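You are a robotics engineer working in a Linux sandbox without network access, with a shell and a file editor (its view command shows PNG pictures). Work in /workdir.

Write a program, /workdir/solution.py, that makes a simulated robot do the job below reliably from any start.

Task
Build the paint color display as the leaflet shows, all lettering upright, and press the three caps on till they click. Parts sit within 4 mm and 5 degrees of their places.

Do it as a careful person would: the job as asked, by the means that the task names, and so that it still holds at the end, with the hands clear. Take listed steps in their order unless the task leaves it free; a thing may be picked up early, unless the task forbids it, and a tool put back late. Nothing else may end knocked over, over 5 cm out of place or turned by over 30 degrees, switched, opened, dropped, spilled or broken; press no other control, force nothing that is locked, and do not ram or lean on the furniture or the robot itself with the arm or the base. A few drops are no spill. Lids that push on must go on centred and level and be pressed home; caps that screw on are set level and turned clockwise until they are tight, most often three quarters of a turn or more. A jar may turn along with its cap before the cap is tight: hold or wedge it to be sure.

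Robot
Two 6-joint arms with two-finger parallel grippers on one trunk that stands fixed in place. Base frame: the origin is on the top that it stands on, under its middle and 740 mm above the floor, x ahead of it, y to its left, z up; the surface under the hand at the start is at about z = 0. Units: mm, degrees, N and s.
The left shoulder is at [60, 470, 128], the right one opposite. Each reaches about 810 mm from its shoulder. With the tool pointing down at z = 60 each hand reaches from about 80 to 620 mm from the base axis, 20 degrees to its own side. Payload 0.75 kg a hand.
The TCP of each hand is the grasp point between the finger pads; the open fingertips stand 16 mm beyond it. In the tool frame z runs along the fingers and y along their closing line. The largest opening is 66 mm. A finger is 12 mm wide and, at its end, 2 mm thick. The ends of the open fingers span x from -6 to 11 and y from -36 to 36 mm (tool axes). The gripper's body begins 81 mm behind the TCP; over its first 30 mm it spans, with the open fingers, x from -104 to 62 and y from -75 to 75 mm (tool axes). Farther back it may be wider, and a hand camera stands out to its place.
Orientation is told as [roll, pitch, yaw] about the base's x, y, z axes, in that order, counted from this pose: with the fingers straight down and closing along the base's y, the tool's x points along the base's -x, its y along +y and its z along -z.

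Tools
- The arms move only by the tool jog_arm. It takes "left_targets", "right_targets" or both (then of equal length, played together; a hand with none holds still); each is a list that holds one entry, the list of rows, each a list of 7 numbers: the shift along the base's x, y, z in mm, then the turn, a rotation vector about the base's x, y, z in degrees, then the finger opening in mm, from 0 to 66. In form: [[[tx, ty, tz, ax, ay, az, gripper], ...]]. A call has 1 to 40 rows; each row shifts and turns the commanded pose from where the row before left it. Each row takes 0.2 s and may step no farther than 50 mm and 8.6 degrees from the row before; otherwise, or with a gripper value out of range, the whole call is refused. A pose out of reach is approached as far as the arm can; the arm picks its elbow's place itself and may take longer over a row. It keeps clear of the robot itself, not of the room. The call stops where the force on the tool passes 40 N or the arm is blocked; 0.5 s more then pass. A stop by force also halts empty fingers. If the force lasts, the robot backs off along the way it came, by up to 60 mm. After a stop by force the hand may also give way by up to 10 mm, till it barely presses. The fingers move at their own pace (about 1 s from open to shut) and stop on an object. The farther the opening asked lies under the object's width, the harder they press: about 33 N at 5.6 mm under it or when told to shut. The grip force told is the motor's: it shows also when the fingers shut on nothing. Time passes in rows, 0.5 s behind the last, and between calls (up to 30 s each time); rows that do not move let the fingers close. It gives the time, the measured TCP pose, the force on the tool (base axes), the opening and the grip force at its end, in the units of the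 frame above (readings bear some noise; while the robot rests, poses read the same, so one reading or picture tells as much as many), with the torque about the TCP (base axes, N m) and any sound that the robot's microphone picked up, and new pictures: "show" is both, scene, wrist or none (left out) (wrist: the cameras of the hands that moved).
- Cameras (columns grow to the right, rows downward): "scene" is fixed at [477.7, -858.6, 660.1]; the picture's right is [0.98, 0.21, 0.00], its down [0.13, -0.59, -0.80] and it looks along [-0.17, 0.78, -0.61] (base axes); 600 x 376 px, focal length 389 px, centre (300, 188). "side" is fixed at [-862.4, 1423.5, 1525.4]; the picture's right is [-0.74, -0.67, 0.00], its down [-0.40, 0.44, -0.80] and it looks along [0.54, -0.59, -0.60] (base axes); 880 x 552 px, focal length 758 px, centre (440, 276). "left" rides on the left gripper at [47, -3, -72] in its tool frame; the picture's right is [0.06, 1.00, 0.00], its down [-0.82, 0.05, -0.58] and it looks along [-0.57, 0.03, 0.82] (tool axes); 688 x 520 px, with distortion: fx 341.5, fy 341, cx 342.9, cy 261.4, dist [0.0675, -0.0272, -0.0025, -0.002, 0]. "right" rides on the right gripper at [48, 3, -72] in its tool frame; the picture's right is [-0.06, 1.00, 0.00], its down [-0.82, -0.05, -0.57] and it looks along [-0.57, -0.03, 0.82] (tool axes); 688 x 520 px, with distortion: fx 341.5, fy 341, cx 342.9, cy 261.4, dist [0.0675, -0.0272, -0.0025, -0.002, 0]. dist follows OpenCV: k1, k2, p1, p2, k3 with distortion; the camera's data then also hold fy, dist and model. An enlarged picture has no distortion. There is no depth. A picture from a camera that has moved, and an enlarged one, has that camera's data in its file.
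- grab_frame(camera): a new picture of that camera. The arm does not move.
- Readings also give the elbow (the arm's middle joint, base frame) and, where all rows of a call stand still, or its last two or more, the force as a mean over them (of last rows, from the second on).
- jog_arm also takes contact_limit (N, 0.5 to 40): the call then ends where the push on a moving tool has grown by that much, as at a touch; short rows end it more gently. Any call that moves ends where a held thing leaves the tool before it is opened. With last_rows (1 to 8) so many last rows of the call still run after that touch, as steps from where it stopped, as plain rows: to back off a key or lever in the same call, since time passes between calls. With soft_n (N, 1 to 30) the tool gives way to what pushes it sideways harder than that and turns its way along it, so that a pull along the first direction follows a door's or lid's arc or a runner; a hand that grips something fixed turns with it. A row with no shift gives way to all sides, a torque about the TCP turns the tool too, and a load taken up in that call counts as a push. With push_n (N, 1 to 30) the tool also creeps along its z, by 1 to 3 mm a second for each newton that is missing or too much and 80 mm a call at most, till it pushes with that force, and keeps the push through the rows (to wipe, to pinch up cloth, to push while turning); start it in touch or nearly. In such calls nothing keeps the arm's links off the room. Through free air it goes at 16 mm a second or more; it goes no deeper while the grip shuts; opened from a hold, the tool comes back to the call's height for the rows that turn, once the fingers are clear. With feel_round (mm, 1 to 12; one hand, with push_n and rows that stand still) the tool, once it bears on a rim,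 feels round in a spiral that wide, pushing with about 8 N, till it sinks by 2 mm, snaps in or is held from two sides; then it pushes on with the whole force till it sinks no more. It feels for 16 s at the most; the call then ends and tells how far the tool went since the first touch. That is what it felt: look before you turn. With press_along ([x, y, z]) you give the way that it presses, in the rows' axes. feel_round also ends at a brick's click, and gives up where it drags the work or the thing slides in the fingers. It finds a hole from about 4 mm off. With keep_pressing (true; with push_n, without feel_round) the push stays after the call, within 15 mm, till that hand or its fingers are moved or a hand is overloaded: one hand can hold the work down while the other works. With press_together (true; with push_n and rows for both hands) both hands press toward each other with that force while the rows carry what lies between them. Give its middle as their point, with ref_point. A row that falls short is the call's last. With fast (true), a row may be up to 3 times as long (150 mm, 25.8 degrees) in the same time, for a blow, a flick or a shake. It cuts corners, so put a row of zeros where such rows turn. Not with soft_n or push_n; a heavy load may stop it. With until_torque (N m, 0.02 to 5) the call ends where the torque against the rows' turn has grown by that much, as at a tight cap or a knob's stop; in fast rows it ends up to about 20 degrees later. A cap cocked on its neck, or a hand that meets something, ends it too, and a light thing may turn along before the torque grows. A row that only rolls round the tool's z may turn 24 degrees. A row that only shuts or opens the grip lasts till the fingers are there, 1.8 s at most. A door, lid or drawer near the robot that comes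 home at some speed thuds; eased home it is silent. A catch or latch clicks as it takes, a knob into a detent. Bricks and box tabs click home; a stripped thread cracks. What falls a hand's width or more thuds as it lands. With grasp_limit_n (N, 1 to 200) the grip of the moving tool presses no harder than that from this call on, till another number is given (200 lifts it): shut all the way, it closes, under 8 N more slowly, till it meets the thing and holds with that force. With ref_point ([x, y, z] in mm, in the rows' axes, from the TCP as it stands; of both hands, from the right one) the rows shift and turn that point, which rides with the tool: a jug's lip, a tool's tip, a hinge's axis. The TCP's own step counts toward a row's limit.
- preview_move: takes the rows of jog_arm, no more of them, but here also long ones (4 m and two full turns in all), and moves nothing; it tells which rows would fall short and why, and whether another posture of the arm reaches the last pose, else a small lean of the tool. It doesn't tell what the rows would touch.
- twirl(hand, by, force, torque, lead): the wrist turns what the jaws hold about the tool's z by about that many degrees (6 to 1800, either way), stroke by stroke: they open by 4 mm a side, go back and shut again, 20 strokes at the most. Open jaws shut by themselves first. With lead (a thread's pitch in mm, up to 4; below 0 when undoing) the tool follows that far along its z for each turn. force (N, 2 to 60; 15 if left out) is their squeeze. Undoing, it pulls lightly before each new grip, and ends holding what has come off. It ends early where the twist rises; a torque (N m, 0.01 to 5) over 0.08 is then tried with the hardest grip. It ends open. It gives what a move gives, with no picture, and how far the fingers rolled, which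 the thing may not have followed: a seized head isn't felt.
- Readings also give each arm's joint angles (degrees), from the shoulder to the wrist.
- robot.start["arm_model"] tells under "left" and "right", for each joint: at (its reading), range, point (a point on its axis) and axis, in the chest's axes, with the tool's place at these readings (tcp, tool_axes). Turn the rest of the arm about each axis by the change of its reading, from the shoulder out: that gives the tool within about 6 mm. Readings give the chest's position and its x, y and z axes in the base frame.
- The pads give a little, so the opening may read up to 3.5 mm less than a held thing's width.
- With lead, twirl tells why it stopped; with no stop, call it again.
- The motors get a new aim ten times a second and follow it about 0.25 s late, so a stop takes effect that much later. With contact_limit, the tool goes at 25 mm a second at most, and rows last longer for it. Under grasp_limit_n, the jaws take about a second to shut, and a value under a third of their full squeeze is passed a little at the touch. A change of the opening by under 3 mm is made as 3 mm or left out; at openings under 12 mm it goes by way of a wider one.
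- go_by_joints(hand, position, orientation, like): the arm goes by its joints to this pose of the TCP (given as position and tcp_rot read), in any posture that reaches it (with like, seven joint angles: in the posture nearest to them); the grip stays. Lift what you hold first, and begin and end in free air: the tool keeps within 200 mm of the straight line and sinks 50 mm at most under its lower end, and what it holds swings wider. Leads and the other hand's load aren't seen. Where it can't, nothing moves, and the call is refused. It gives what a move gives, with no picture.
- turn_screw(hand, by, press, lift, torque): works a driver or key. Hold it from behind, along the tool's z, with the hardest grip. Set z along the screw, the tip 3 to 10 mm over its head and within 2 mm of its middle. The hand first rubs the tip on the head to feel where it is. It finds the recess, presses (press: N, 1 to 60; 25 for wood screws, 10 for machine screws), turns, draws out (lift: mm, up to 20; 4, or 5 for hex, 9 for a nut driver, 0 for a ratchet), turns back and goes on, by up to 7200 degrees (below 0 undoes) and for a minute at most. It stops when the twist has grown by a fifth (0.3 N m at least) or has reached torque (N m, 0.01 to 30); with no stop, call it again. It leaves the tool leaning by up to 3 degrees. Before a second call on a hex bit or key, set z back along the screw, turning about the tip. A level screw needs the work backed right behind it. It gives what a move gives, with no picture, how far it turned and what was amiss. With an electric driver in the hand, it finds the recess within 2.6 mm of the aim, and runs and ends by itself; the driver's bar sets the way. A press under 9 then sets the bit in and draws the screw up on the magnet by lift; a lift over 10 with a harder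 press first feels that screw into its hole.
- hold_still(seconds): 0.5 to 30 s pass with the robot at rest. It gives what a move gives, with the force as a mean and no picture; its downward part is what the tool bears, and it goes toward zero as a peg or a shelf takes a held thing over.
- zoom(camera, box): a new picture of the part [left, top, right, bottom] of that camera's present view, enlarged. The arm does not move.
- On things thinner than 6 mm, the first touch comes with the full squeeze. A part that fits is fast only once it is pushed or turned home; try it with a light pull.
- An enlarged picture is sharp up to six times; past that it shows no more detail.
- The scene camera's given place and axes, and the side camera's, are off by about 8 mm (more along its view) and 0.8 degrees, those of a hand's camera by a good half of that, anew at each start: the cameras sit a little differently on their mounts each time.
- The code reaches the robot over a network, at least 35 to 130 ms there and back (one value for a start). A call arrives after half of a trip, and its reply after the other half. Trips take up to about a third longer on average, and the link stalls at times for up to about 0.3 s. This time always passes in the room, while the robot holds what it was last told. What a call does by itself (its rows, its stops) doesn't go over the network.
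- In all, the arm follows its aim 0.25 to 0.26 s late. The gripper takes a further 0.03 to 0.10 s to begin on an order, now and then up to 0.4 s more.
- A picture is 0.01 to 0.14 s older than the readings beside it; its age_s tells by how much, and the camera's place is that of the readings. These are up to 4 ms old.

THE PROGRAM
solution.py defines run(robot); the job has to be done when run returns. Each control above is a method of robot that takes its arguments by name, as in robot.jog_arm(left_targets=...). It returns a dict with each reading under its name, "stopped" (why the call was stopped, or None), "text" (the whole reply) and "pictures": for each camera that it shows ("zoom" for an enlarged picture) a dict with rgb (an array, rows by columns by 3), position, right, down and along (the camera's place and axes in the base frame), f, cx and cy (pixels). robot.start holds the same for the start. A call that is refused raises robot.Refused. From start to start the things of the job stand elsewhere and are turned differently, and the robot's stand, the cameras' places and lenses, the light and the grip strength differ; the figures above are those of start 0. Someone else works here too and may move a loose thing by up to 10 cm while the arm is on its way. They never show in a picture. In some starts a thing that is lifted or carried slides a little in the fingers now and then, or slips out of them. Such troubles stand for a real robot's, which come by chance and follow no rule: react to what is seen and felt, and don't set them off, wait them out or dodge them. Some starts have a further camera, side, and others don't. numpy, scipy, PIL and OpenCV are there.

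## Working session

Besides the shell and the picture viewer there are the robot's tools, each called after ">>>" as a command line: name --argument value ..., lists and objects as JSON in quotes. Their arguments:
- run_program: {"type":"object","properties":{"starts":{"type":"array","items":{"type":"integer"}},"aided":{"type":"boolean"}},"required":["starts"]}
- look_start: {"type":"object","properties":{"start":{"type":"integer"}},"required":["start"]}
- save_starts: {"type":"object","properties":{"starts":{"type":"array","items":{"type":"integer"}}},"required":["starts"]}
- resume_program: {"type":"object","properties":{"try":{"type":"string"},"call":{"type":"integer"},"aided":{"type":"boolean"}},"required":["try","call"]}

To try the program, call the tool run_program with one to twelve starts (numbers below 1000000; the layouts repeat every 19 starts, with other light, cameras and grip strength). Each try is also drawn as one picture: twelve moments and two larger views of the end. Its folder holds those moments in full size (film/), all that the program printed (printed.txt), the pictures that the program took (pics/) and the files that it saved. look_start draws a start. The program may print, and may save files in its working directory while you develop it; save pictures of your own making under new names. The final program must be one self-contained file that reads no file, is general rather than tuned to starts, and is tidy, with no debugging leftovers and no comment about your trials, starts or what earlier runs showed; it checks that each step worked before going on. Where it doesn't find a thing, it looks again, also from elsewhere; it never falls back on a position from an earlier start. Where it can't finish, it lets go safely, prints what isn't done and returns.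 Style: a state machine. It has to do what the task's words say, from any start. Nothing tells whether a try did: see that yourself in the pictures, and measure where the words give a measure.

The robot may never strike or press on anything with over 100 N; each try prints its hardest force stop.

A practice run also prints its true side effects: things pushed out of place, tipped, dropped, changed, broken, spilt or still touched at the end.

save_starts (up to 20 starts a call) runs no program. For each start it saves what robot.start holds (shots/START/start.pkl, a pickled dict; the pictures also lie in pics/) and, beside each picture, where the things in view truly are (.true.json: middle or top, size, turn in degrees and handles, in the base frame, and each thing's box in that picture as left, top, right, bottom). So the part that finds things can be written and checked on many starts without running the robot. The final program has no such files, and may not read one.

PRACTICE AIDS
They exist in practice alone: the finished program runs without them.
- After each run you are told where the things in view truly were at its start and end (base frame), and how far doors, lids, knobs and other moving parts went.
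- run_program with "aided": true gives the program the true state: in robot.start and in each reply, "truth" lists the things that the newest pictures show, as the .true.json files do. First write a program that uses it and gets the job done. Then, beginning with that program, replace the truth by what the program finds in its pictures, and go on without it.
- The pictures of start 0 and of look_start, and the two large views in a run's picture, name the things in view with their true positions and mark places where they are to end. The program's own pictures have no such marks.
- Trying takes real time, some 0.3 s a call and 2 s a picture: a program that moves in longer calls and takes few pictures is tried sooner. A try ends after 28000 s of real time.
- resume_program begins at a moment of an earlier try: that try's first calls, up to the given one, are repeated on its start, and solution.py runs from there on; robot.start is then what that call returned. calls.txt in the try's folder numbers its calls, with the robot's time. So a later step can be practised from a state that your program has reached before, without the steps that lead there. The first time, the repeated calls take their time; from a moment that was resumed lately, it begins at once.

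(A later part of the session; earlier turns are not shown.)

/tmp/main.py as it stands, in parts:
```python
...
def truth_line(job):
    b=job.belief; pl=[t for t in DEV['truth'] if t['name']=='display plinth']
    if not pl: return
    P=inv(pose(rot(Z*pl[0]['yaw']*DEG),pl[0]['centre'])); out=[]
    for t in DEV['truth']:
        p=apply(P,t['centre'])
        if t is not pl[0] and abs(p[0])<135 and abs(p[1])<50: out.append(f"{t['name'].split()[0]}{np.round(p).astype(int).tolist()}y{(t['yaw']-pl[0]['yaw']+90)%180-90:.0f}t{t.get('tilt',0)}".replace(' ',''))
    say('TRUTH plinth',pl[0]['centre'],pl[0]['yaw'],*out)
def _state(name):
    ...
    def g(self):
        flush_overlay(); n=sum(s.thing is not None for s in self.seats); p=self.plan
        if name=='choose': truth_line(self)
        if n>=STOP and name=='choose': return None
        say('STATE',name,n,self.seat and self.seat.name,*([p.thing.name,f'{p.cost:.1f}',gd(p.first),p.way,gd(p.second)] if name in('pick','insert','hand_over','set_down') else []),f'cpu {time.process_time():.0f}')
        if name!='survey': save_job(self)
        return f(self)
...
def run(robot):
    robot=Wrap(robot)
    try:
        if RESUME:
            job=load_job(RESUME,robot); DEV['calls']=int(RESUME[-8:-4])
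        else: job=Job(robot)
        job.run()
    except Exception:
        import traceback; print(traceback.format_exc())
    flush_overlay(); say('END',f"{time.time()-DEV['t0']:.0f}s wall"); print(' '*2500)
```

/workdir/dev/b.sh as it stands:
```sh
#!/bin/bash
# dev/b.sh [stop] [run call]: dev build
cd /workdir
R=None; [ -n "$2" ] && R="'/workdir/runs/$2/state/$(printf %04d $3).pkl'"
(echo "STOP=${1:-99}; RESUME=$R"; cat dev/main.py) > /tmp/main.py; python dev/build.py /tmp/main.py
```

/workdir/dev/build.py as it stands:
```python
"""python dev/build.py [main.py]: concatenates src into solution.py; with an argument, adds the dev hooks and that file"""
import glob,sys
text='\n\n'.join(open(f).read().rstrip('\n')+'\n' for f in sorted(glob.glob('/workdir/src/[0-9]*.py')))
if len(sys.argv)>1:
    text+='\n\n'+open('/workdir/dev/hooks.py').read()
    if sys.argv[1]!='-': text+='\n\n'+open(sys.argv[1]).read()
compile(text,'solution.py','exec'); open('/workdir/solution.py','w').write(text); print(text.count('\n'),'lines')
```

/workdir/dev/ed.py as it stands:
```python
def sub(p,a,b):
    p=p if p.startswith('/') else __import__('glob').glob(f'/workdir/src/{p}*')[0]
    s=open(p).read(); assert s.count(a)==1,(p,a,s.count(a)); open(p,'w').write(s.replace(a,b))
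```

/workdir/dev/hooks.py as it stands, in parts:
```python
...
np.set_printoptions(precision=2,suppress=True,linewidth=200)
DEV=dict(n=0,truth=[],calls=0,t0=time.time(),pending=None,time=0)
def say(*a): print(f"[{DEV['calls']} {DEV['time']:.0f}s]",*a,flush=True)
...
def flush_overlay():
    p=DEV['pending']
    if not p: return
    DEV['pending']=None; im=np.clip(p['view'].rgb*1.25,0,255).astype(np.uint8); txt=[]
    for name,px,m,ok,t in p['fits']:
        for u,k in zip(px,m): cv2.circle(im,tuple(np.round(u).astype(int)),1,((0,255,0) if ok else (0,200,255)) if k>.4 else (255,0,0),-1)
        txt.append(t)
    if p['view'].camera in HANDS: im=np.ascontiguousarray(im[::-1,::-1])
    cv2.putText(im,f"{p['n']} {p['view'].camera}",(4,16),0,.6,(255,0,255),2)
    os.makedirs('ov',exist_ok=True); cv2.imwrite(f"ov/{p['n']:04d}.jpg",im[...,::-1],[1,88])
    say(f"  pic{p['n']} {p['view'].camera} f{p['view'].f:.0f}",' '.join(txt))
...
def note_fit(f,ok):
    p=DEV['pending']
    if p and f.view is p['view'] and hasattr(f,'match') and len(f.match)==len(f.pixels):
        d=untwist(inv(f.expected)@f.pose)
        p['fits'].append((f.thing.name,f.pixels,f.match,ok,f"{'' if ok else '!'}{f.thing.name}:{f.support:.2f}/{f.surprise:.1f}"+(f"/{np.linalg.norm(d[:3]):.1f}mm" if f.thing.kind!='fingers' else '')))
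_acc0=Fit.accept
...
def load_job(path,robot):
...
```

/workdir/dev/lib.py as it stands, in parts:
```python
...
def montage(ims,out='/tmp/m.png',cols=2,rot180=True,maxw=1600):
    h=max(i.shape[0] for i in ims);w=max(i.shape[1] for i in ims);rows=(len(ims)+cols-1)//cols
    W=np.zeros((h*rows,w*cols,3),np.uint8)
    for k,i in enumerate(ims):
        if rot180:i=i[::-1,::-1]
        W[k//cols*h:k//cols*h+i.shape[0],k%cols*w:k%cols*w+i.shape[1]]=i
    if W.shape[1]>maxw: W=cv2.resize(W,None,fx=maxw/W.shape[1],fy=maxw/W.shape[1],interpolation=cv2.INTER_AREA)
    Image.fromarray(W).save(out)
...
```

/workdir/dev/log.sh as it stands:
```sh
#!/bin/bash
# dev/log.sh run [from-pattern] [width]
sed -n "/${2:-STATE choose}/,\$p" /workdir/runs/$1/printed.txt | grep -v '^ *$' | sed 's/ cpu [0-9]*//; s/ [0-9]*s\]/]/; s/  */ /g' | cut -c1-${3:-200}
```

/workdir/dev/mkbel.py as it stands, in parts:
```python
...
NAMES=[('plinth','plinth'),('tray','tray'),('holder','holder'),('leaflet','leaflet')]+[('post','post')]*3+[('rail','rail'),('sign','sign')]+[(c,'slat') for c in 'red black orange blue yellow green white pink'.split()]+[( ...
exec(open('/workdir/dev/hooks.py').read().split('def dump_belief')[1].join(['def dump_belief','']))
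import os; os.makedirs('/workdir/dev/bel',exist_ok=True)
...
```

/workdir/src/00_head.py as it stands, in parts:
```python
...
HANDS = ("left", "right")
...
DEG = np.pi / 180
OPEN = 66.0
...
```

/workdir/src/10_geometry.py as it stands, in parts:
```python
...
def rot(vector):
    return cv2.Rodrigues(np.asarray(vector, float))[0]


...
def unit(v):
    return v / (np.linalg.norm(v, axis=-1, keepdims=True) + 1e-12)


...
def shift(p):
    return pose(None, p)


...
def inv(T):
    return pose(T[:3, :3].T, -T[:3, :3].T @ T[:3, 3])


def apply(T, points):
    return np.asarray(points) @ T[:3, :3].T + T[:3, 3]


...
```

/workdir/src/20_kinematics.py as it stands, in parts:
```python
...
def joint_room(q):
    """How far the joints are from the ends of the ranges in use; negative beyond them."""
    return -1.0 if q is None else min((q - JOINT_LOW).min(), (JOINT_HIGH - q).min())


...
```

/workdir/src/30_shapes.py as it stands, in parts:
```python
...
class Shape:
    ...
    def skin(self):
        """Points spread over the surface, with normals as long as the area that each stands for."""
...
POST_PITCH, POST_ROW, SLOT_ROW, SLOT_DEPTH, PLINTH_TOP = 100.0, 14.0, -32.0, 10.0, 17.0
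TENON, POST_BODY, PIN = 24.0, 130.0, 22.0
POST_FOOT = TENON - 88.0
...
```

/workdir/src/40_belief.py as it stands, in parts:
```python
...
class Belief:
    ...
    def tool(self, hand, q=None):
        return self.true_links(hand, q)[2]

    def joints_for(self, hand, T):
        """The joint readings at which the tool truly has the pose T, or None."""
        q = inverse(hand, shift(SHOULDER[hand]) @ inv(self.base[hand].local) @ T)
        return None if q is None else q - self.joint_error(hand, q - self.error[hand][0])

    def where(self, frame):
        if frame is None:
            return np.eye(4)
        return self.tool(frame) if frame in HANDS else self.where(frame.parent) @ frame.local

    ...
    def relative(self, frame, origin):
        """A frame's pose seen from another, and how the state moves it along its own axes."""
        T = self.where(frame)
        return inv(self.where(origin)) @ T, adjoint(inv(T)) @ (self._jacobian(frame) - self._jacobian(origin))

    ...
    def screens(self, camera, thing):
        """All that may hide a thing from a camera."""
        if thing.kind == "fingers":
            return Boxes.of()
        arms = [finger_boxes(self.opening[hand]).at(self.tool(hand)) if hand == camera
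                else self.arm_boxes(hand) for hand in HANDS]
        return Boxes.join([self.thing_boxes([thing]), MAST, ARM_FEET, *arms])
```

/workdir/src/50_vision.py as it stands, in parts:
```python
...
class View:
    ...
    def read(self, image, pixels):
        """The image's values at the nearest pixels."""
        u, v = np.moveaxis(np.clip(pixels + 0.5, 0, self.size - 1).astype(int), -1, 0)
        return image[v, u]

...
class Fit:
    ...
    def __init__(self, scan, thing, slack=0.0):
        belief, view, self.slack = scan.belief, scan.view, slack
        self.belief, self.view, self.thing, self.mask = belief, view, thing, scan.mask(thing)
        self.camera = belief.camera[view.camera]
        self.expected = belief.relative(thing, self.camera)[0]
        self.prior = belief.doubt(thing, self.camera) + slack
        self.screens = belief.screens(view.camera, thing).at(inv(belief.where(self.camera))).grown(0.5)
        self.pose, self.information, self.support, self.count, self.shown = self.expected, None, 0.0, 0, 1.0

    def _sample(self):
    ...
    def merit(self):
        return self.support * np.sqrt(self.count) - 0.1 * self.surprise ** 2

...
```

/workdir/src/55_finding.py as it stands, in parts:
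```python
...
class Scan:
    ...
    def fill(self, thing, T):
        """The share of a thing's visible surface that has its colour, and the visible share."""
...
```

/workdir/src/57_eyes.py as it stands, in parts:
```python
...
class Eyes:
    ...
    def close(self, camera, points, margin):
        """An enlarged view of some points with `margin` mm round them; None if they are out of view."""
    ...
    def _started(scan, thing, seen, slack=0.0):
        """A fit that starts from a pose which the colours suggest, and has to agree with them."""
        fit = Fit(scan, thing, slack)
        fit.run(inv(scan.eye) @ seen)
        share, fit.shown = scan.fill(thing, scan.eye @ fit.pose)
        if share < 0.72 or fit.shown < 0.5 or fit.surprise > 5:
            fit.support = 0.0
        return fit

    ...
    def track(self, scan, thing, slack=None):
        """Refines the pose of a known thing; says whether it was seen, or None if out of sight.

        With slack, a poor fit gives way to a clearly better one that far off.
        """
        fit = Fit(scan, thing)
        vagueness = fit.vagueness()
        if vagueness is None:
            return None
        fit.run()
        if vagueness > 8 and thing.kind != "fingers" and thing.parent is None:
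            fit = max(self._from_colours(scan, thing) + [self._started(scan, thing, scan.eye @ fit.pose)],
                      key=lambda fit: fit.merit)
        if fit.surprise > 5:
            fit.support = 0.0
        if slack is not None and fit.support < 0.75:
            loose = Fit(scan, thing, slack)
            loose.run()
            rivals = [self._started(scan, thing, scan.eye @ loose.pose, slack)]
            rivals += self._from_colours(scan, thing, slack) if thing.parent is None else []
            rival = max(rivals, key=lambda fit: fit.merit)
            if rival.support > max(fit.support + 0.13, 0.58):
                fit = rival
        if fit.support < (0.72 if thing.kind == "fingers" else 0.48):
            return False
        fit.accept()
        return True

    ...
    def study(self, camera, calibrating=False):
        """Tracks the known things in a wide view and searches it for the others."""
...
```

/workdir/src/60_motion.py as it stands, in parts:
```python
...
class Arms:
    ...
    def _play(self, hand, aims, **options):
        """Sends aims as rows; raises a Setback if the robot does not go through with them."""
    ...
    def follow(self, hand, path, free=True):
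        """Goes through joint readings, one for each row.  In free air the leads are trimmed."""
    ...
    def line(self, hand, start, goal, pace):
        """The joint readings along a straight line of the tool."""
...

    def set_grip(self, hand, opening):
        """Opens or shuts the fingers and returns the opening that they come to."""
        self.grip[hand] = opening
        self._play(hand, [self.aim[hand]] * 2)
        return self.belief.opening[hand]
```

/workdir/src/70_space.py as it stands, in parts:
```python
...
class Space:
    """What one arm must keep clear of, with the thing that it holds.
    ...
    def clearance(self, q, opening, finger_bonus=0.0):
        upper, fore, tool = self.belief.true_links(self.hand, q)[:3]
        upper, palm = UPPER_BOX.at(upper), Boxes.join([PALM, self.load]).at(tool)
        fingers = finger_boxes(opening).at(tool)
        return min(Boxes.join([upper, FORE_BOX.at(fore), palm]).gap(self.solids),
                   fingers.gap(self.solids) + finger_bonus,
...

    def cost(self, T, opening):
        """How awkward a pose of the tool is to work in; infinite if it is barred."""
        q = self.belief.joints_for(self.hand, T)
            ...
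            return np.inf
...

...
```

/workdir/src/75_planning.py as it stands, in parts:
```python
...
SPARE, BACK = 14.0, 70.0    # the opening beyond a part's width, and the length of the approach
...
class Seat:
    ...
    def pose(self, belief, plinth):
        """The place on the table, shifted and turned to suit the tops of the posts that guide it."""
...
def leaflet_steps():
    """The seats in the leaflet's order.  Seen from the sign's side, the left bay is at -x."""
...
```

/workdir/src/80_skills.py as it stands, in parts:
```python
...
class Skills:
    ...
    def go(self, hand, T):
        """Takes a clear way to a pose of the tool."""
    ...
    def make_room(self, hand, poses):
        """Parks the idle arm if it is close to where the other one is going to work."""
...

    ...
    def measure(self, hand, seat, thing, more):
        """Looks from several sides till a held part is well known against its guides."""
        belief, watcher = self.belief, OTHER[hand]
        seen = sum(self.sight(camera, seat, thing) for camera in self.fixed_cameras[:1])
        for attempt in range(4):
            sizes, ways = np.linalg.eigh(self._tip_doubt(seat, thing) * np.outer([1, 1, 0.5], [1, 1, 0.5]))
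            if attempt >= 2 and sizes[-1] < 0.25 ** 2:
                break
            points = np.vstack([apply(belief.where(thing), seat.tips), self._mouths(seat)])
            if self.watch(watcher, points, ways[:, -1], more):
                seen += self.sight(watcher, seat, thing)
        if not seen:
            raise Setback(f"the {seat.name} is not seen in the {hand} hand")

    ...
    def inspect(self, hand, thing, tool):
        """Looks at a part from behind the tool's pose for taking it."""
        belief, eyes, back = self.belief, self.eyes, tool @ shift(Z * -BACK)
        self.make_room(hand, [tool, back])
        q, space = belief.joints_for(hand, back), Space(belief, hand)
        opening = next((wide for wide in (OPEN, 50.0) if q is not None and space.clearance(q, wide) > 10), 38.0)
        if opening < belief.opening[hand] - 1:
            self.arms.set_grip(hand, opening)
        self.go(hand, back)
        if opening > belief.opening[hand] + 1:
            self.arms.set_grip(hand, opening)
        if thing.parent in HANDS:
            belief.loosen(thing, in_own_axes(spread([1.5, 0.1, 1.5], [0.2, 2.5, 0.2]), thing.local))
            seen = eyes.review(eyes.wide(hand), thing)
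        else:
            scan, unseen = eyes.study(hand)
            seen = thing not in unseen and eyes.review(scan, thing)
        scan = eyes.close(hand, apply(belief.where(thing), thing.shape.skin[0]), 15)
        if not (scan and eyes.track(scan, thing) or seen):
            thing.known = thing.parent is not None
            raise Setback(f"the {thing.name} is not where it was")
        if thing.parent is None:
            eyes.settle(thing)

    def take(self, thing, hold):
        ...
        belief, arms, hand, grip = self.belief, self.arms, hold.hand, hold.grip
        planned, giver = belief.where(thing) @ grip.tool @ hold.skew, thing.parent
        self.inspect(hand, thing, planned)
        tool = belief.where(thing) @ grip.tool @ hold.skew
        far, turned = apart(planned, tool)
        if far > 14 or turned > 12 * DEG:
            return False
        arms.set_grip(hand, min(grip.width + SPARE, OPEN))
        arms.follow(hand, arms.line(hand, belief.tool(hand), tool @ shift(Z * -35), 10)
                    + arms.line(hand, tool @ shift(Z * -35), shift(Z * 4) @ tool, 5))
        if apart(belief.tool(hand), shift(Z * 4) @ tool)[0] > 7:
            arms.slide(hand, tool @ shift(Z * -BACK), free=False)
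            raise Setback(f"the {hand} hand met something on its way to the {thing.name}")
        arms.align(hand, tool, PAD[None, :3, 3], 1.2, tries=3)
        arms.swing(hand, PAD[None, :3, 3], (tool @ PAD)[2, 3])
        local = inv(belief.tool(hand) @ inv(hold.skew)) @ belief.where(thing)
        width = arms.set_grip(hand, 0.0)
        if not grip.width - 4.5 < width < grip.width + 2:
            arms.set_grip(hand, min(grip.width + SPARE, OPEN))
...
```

View /tmp/m.png

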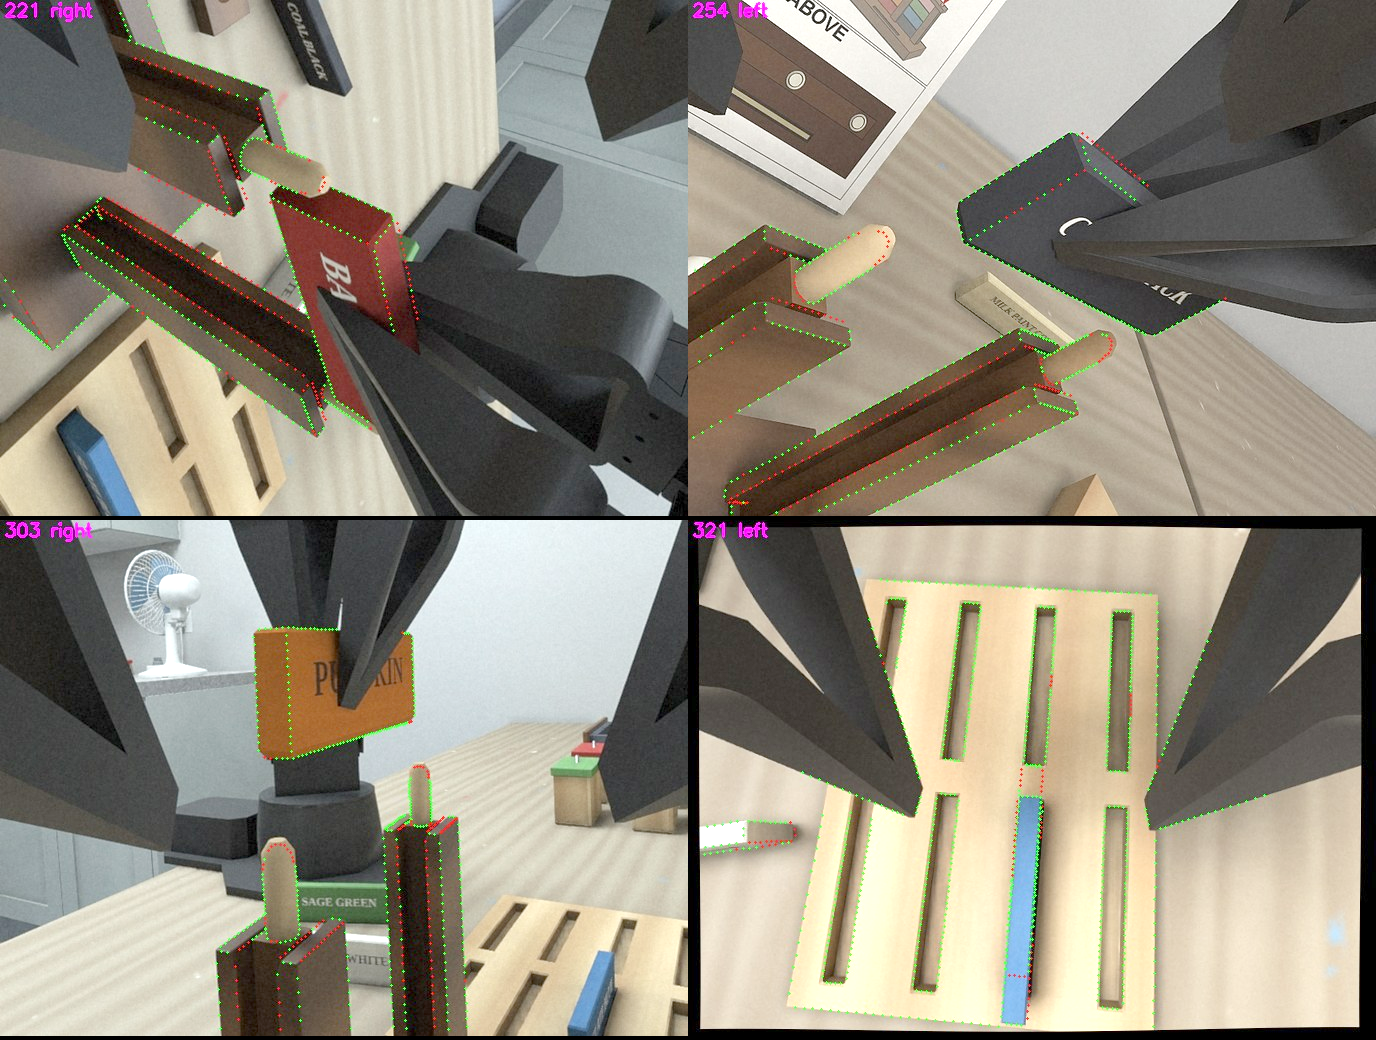

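```bash
cd /workdir; python - <<'E'
exec(open('/workdir/dev/ed.py').read())
sub('30','TENON, POST_BODY, PIN = 24.0, 130.0, 22.0','TENON, POST_BODY, PIN = 23.0, 130.0, 23.0')
sub('60','''    def set_grip(''','''    def push(self, hand, force):
        """Presses straight down for a few seconds."""
        self._play(hand, [self.aim[hand]] * 14, push_n=force, press_along=[0, 0, -1])
        self.aim[hand], self.anchored[hand] = self.belief.joints[hand], False

    def set_grip(''')
sub('80','''        pass
''','''        for force in (12, 20, 28):
            before = self.belief.where(thing)[:3, 3]
            self.arms.push(hand, force)
            r = self.arms.reading
            say('PUSH', force, self.belief.where(thing)[:3, 3] - before, r[hand + '_force'], r.get(hand + '_mean force'), [l for l in r['text'].splitlines() if not l.startswith(('left_', 'right_', 'chest', 'time'))])
            if self.arms.heard:
                self.arms.heard = ''
                break
''')
sub('80','''        belief, eyes, back = self.belief, self.eyes, tool @ shift(Z * -BACK)
        self.make_room(hand, [tool, back])
        q, space = belief.joints_for(hand, back), Space(belief, hand)
''','''        belief, eyes, space = self.belief, self.eyes, Space(self.belief, hand, other_arm=thing.parent in HANDS)
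        points = apply(inv(tool) @ belief.where(thing), thing.shape.skin[0])
        backs = [tool @ shift([share * np.clip(points[:, 0].max() - 32, 0, 95), 0, -BACK]) for share in (1, 0.5, 0)]
        back = next((T for T in backs if space.cost(T, 38.0) < 3), backs[-1])
        self.make_room(hand, [tool, back])
        q = belief.joints_for(hand, back)
''')
sub('80','''        arms.follow(hand, arms.line(hand, belief.tool(hand), tool @ shift(Z * -35), 10)
                    + arms.line(hand, tool @ shift(Z * -35), shift(Z * 4) @ tool, 5))
''','''        corners = [belief.tool(hand), tool @ shift(Z * -55), tool @ shift(Z * -30), shift(Z * 4) @ tool]
        arms.follow(hand, [q for k, pace in enumerate((14, 9, 5)) for q in arms.line(hand, *corners[k:k + 2], pace)])
''')
sub('80','if attempt >= 2 and sizes[-1] < 0.25 ** 2:','if attempt >= 2 and seen >= 2 and sizes[-1] < 0.7 ** 2:')
sub('57','''        share, fit.shown = scan.fill(thing, scan.eye @ fit.pose)
        if share < 0.72 or''','''        fit.filled, fit.shown = scan.fill(thing, scan.eye @ fit.pose)
        if fit.filled < 0.72 or''')
sub('57','''            if rival.support > max(fit.support + 0.13, 0.58):''','''            if rival.support > max(fit.support + 0.13, 0.58) and (
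                    rival.filled > scan.fill(thing, scan.eye @ fit.pose)[0] - 0.02):''')
sub('50','''        self.pose, self.information, self.support, self.count, self.shown = self.expected, None, 0.0, 0, 1.0
''','''        self.pose, self.information, self.support, self.count = self.expected, None, 0.0, 0
        self.filled = self.shown = 1.0
''')
sub('50','return self.support * np.sqrt(self.count)','return self.support * self.filled ** 2 * np.sqrt(self.count)')
h='/workdir/dev/hooks.py'
sub(h,"        p['fits'].append(","        if p['view'].f>400: p.setdefault('raw',[]).append((f.thing.name,f.thing.kind,f.pose,f.support,ok,(f.screens.centre,f.screens.axes,f.screens.half)))\n        p['fits'].append(")
sub(h,"    DEV['pending']=None;","    if p.get('raw') and KEEP:\n        os.makedirs('raw',exist_ok=True); v=p['view']; pickle.dump((v.camera,v.f,v.centre,cv2.imencode('.jpg',v.rgb,[1,97])[1],p['raw']),open(f\"raw/{p['n']:04d}.pkl\",'wb'))\n    DEV['pending']=None;")
sub(h,"DEV=dict(","KEEP=True\nDEV=dict(")
sub('/workdir/dev/main.py',"if name=='choose': truth_line(self)","if name=='choose' and n!=DEV.get('n_done'): truth_line(self); DEV['n_done']=n")
sub('/workdir/dev/main.py',"    try:\n        if RESUME:\n            job=load_job(RESUME,robot); DEV['calls']=int(RESUME[-8:-4])","    try:\n        if RESUME:\n            job=load_job(RESUME,robot); DEV['calls']=int(RESUME[-8:-4])\n            for a,b in zip(job.seats,leaflet_steps()): a.__dict__.update({k:v for k,v in b.__dict__.items() if k not in('thing','posts')})")
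E
ls runs/019_start18/state | tail -3; dev/b.sh 99 019_start18 335
```

```text
0322.pkl
0326.pkl
0335.pkl
2065 lines
```

>>> resume_program --try "019_start18" --call 335 --aided true

```text
start 18: the program ran to its end; ended at 1194 s after 252 calls; force stops 0; side effects: show knob1 is still touched; picture: runs/020_start18/film.png
truly, at the start (base frame, mm): display plinth middle [336.0, 25.0, 17.0], turned -85.0 degrees; title sign middle [525.0, -332.0, 16.0], turned 81.0 degrees; top rail middle [227.0, -30.0, 6.0], turned -89.0 degrees; grooved post middle [313.0, -250.0, 93.0], turned -55.0 degrees; grooved post middle [351.0, -304.0, 93.0], turned -55.0 degrees; grooved post middle [389.0, -357.0, 93.0], turned -55.0 degrees; red sample slat middle [498.0, 288.0, 16.0], turned -81.0 degrees; orange sample slat middle [524.0, 369.0, 16.0], turned -166.0 degrees; yellow sample slat middle [481.0, 111.0, 16.0], turned 34.0 degrees; white sample slat middle [208.0, 277.0, 16.0], turned -168.0 degrees; black sample slat middle [173.0, 124.0, 16.0], turned -76.0 degrees; blue sample slat middle [376.0, 266.0, 22.0], turned -90.0 degrees; green sample slat middle [153.0, 359.0, 16.0], turned 19.0 degrees; pink sample slat middle [176.0, -88.0, 16.0], turned -110.0 degrees; china post cap middle [456.0, -53.0, 12.0], turned -91.0 degrees; china post cap middle [163.0, -191.0, 12.0], turned 66.0 degrees
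truly, at the end (base frame, mm): display plinth middle [336.0, 25.0, 17.0], turned -85.0 degrees; title sign middle [525.0, -332.0, 16.0], turned 81.0 degrees; top rail middle [349.0, 26.0, 170.0], turned -85.0 degrees; grooved post middle [341.0, 125.0, 99.0], turned 95.0 degrees; grooved post middle [350.0, 26.0, 99.0], turned 95.0 degrees; grooved post middle [357.0, -74.0, 99.0], turned -85.0 degrees; red sample slat middle [345.0, 75.0, 50.0], turned -86.0 degrees; orange sample slat middle [346.0, 75.0, 82.0], turned 94.0 degrees; yellow sample slat middle [346.0, 75.0, 114.0], turned -86.0 degrees; white sample slat middle [346.0, 76.0, 146.0], turned -85.0 degrees; black sample slat middle [353.0, -24.0, 50.0], turned -85.0 degrees; blue sample slat middle [353.0, -23.0, 82.0], turned -85.0 degrees; green sample slat middle [353.0, -24.0, 114.0], turned 94.0 degrees; pink sample slat middle [353.0, -24.0, 146.0], turned 95.0 degrees; china post cap middle [456.0, -53.0, 12.0], turned -91.0 degrees; china post cap middle [341.0, 129.0, 215.0], turned 87.0 degrees
```

```bash
cd /workdir; dev/log.sh 020_start18 STATE 420 | grep -v "STATE choose" | grep -vE "pic|TRUTH" | head -70; dev/log.sh 020_start18 "STATE pick 12" 200 | grep pic; cp runs/020_start18/film.png /tmp/m.png
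```

```text
[335] STATE insert 6 blue blue 1.6 Lx9p24 seat 
[352] aligned 0.43 h 4.6 sd [0.5 0.42 0.26]
[353] swung: depth 6.7
[354] seen: depth 6.7 [-0.34 -0.72 91.34 -0.03 -0.84 0.33]
[355] down: height 63.4 release 63.81818181818182
[369] STATE insert 7 yellow yellow 0.0 Lx-10p12 seat 
[393] aligned 0.36 h 3.2 sd [0.51 0.69 0.55]
[394] swung: depth 7.1
[395] seen: depth 7.0 [-0.35 0.18 59.01 -0.27 -0.65 0.01]
[396] down: height 1.5 release 0.0
[413] STATE insert 8 green green 0.7 Lx8p37 seat 
[442] aligned 0.32 h 2.0 sd [0.47 0.36 0.53]
[443] swung: depth 7.4
[444] seen: depth 7.4 [ 0.11 -1.1 58.64 0.02 0.88 0.21]
[445] down: height 31.4 release 32.85714285714286
[459] STATE insert 9 white white 0.0 Lx-0p12 seat 
[476] aligned 0.27 h 3.5 sd [0.41 0.54 0.45]
[477] swung: depth 6.1
[478] seen: depth 6.1 [-0.36 0.14 27.86 0.49 -0.81 0.01]
[479] down: height -0.1 release 0.0
[496] STATE insert 10 pink pink 0.1 Rx2p24 seat 
[515] aligned 0.21 h 9.0 sd [0.29 0.4 0.2 ]
[516] swung: depth 7.3
[517] seen: depth 8.0 [-0.54 -0.29 26.01 -0.66 -1.01 0.05]
[518] down: height -1.2 release 0.0
[534] STATE insert 11 rail rail 0.1 Lx0p15 seat 
[552] aligned 0.31 h -0.9 sd [0.61 0.11 0.27]
[553] swung: depth 6.1
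[554] seen: depth 6.2 [ 0.15 0.28 16.85 -0.51 0.42 -0. ]
[555] down: height 0.2 release 0.0
[572] STATE insert 12 cap cap 0.2 Lx0p30 seat 
the cap is not seen in the left hand
[587] END 776s wall
[558] STATE pick 12 cap cap 1.1 Lx0p30 seat 
[565] pic564 left f342 left:0.98/0.1 holder:0.63/1.1/1.8mm cap:0.66/1.1/1.0mm cap:0.68/0.5/0.3mm
[572] pic565 left f1467 !cap:0.23/0.3/0.1mm
[578] pic575 scene f3083 !plinth:0.23/0.1/0.0mm rail:0.73/0.4/0.2mm post:0.61/0.3/0.1mm post:0.78/0.1/0.0mm
[581] pic578 right f1294 rail:0.81/0.8/0.5mm post:0.53/1.9/1.2mm !cap:0.25/0.3/0.5mm
[584] pic581 right f1285 rail:0.81/1.0/0.3mm post:0.51/0.2/0.1mm !cap:0.24/0.2/0.4mm
[587] pic584 right f1294 rail:0.81/0.6/0.3mm post:0.49/0.3/0.1mm !cap:0.42/1.6/2.8mm
[587] pic587 right f1303 rail:0.83/0.5/0.2mm post:0.56/0.3/0.1mm !cap:0.44/1.7/3.0mm
```

```bash
cd /workdir; python - <<'E'
exec(open('/workdir/dev/lib.py').read())
L=lambda n:np.array(Image.open(f'runs/020_start18/ov/{n:04d}.jpg'))
montage([L(n) for n in(565,578,581,584)],rot180=False)
E
```

```text
(no output)
```

View /tmp/m.png

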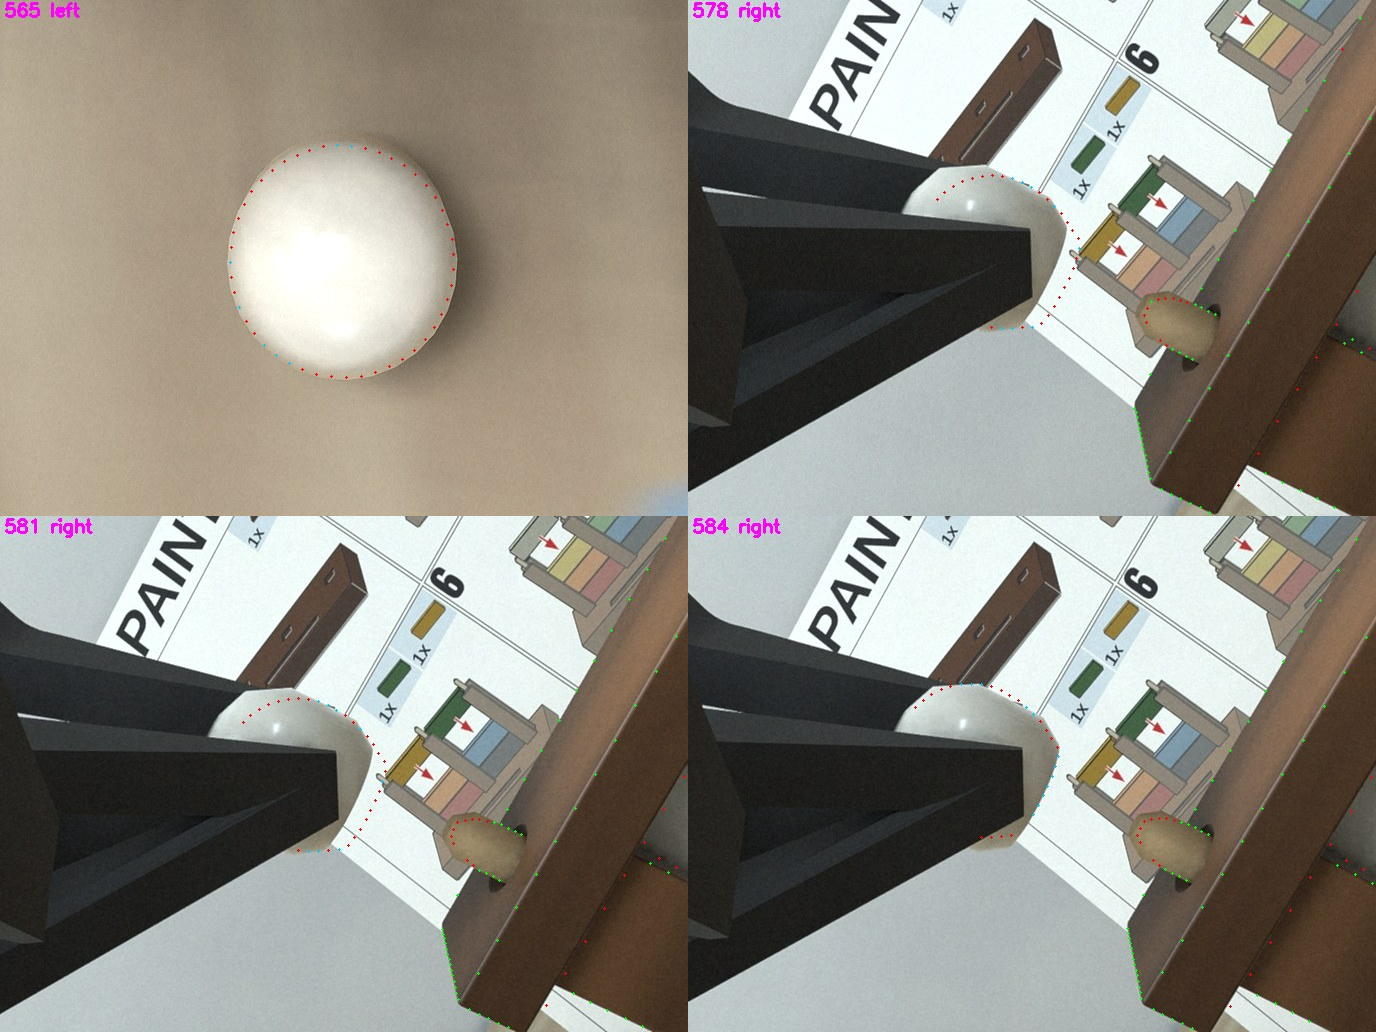

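```bash
cd /workdir; python - <<'E'
exec(open('/workdir/dev/ed.py').read())
sub('/workdir/dev/main.py',"        job.run()","        experiment(job) if 'experiment' in globals() else job.run()")
sub('/workdir/dev/b.sh','cat dev/main.py)','cat dev/main.py $EXP)')
E
cat > /tmp/exp.py <<'E'
def experiment(job):
    sk=job.skills; b=job.belief; cap=[t for t in b.things if t.kind=='cap']; cap=min(cap,key=lambda t:np.linalg.norm(b.where(t)[:2,3]-[354,-167])); out=[]
    p=b.where(cap)[:3,3]
    for el,az in((14,-60),(30,-130),(12,-120)):
        ray=-rot(Z*az*DEG)@rot(Y*-el*DEG)@X; level=unit(np.cross(Z,ray)); done=False
        for far in(220,280,340):
          for slant in(27,12,35):
            for roll in(0,180,60,-60,120,-120,90,-90):
                R=rot(ray*roll*DEG)@np.c_[np.cross(level,ray),level,ray]@rot(Y*slant*DEG); T=pose(R,p-far*ray-R@b.mount['right'][:3,3])
                q=b.joints_for('right',T)
                if not done and joint_room(q)>0 and Space(b,'right').clearance(q,OPEN)>15:
                    sk.go('right',T); sk.eyes.study('right'); sc=sk.eyes.close('right',p[None],20); done=True
                    out.append((sc.view.rgb,sc.view.f,sc.view.centre,b.relative(cap,b.camera['right'])[0])); say(el,az,far)
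    pickle.dump(out,open('cap.pkl','wb'))
E
EXP=/tmp/exp.py dev/b.sh 99 020_start18 558
```

```text
2079 lines
```

>>> resume_program --try "020_start18" --call 558 --aided true

```text
start 18: the program ran to its end; ended at 1163 s after 12 calls; force stops 0; side effects: none; picture: runs/021_start18/film.png
truly, at the start (base frame, mm): display plinth middle [336.0, 25.0, 17.0], turned -85.0 degrees; title sign middle [525.0, -332.0, 16.0], turned 81.0 degrees; top rail middle [227.0, -30.0, 6.0], turned -89.0 degrees; grooved post middle [313.0, -250.0, 93.0], turned -55.0 degrees; grooved post middle [351.0, -304.0, 93.0], turned -55.0 degrees; grooved post middle [389.0, -357.0, 93.0], turned -55.0 degrees; red sample slat middle [498.0, 288.0, 16.0], turned -81.0 degrees; orange sample slat middle [524.0, 369.0, 16.0], turned -166.0 degrees; yellow sample slat middle [481.0, 111.0, 16.0], turned 34.0 degrees; white sample slat middle [208.0, 277.0, 16.0], turned -168.0 degrees; black sample slat middle [173.0, 124.0, 16.0], turned -76.0 degrees; blue sample slat middle [376.0, 266.0, 22.0], turned -90.0 degrees; green sample slat middle [153.0, 359.0, 16.0], turned 19.0 degrees; pink sample slat middle [176.0, -88.0, 16.0], turned -110.0 degrees; china post cap middle [456.0, -53.0, 12.0], turned -91.0 degrees; china post cap middle [163.0, -191.0, 12.0], turned 66.0 degrees
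truly, at the end (base frame, mm): display plinth middle [336.0, 25.0, 17.0], turned -85.0 degrees; title sign middle [525.0, -332.0, 16.0], turned 81.0 degrees; top rail middle [349.0, 26.0, 170.0], turned -85.0 degrees; grooved post middle [341.0, 125.0, 99.0], turned 95.0 degrees; grooved post middle [350.0, 26.0, 99.0], turned 95.0 degrees; grooved post middle [357.0, -74.0, 99.0], turned -85.0 degrees; red sample slat middle [345.0, 75.0, 50.0], turned -86.0 degrees; orange sample slat middle [346.0, 75.0, 82.0], turned 94.0 degrees; yellow sample slat middle [346.0, 75.0, 114.0], turned -86.0 degrees; white sample slat middle [346.0, 76.0, 146.0], turned -85.0 degrees; black sample slat middle [353.0, -24.0, 50.0], turned -85.0 degrees; blue sample slat middle [353.0, -23.0, 82.0], turned -85.0 degrees; green sample slat middle [353.0, -24.0, 114.0], turned 94.0 degrees; pink sample slat middle [353.0, -24.0, 146.0], turned 95.0 degrees; china post cap middle [456.0, -53.0, 12.0], turned -91.0 degrees; china post cap middle [163.0, -191.0, 12.0], turned 66.0 degrees
```

```bash
cd /workdir; ls; wc -l src/*; ls runs | tail -5; ls runs/021_start18 runs/021_start18/ov | head -60
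```

```text
dev
pics
runs
shots
solution.py
src
start0
   26 src/00_head.py
  134 src/10_geometry.py
   99 src/20_kinematics.py
  184 src/30_shapes.py
  169 src/40_belief.py
  157 src/50_vision.py
  128 src/55_finding.py
  152 src/57_eyes.py
  184 src/60_motion.py
   74 src/70_space.py
  237 src/75_planning.py
  304 src/80_skills.py
   71 src/90_job.py
 1919 total
017_start4
018_start18
019_start18
020_start18
021_start18
runs/021_start18:
calls.txt
cap.pkl
film
film.png
ov
pics
printed.txt
solution.py

runs/021_start18/ov:
0561.jpg
0562.jpg
0565.jpg
0566.jpg
0569.jpg
0570.jpg
```

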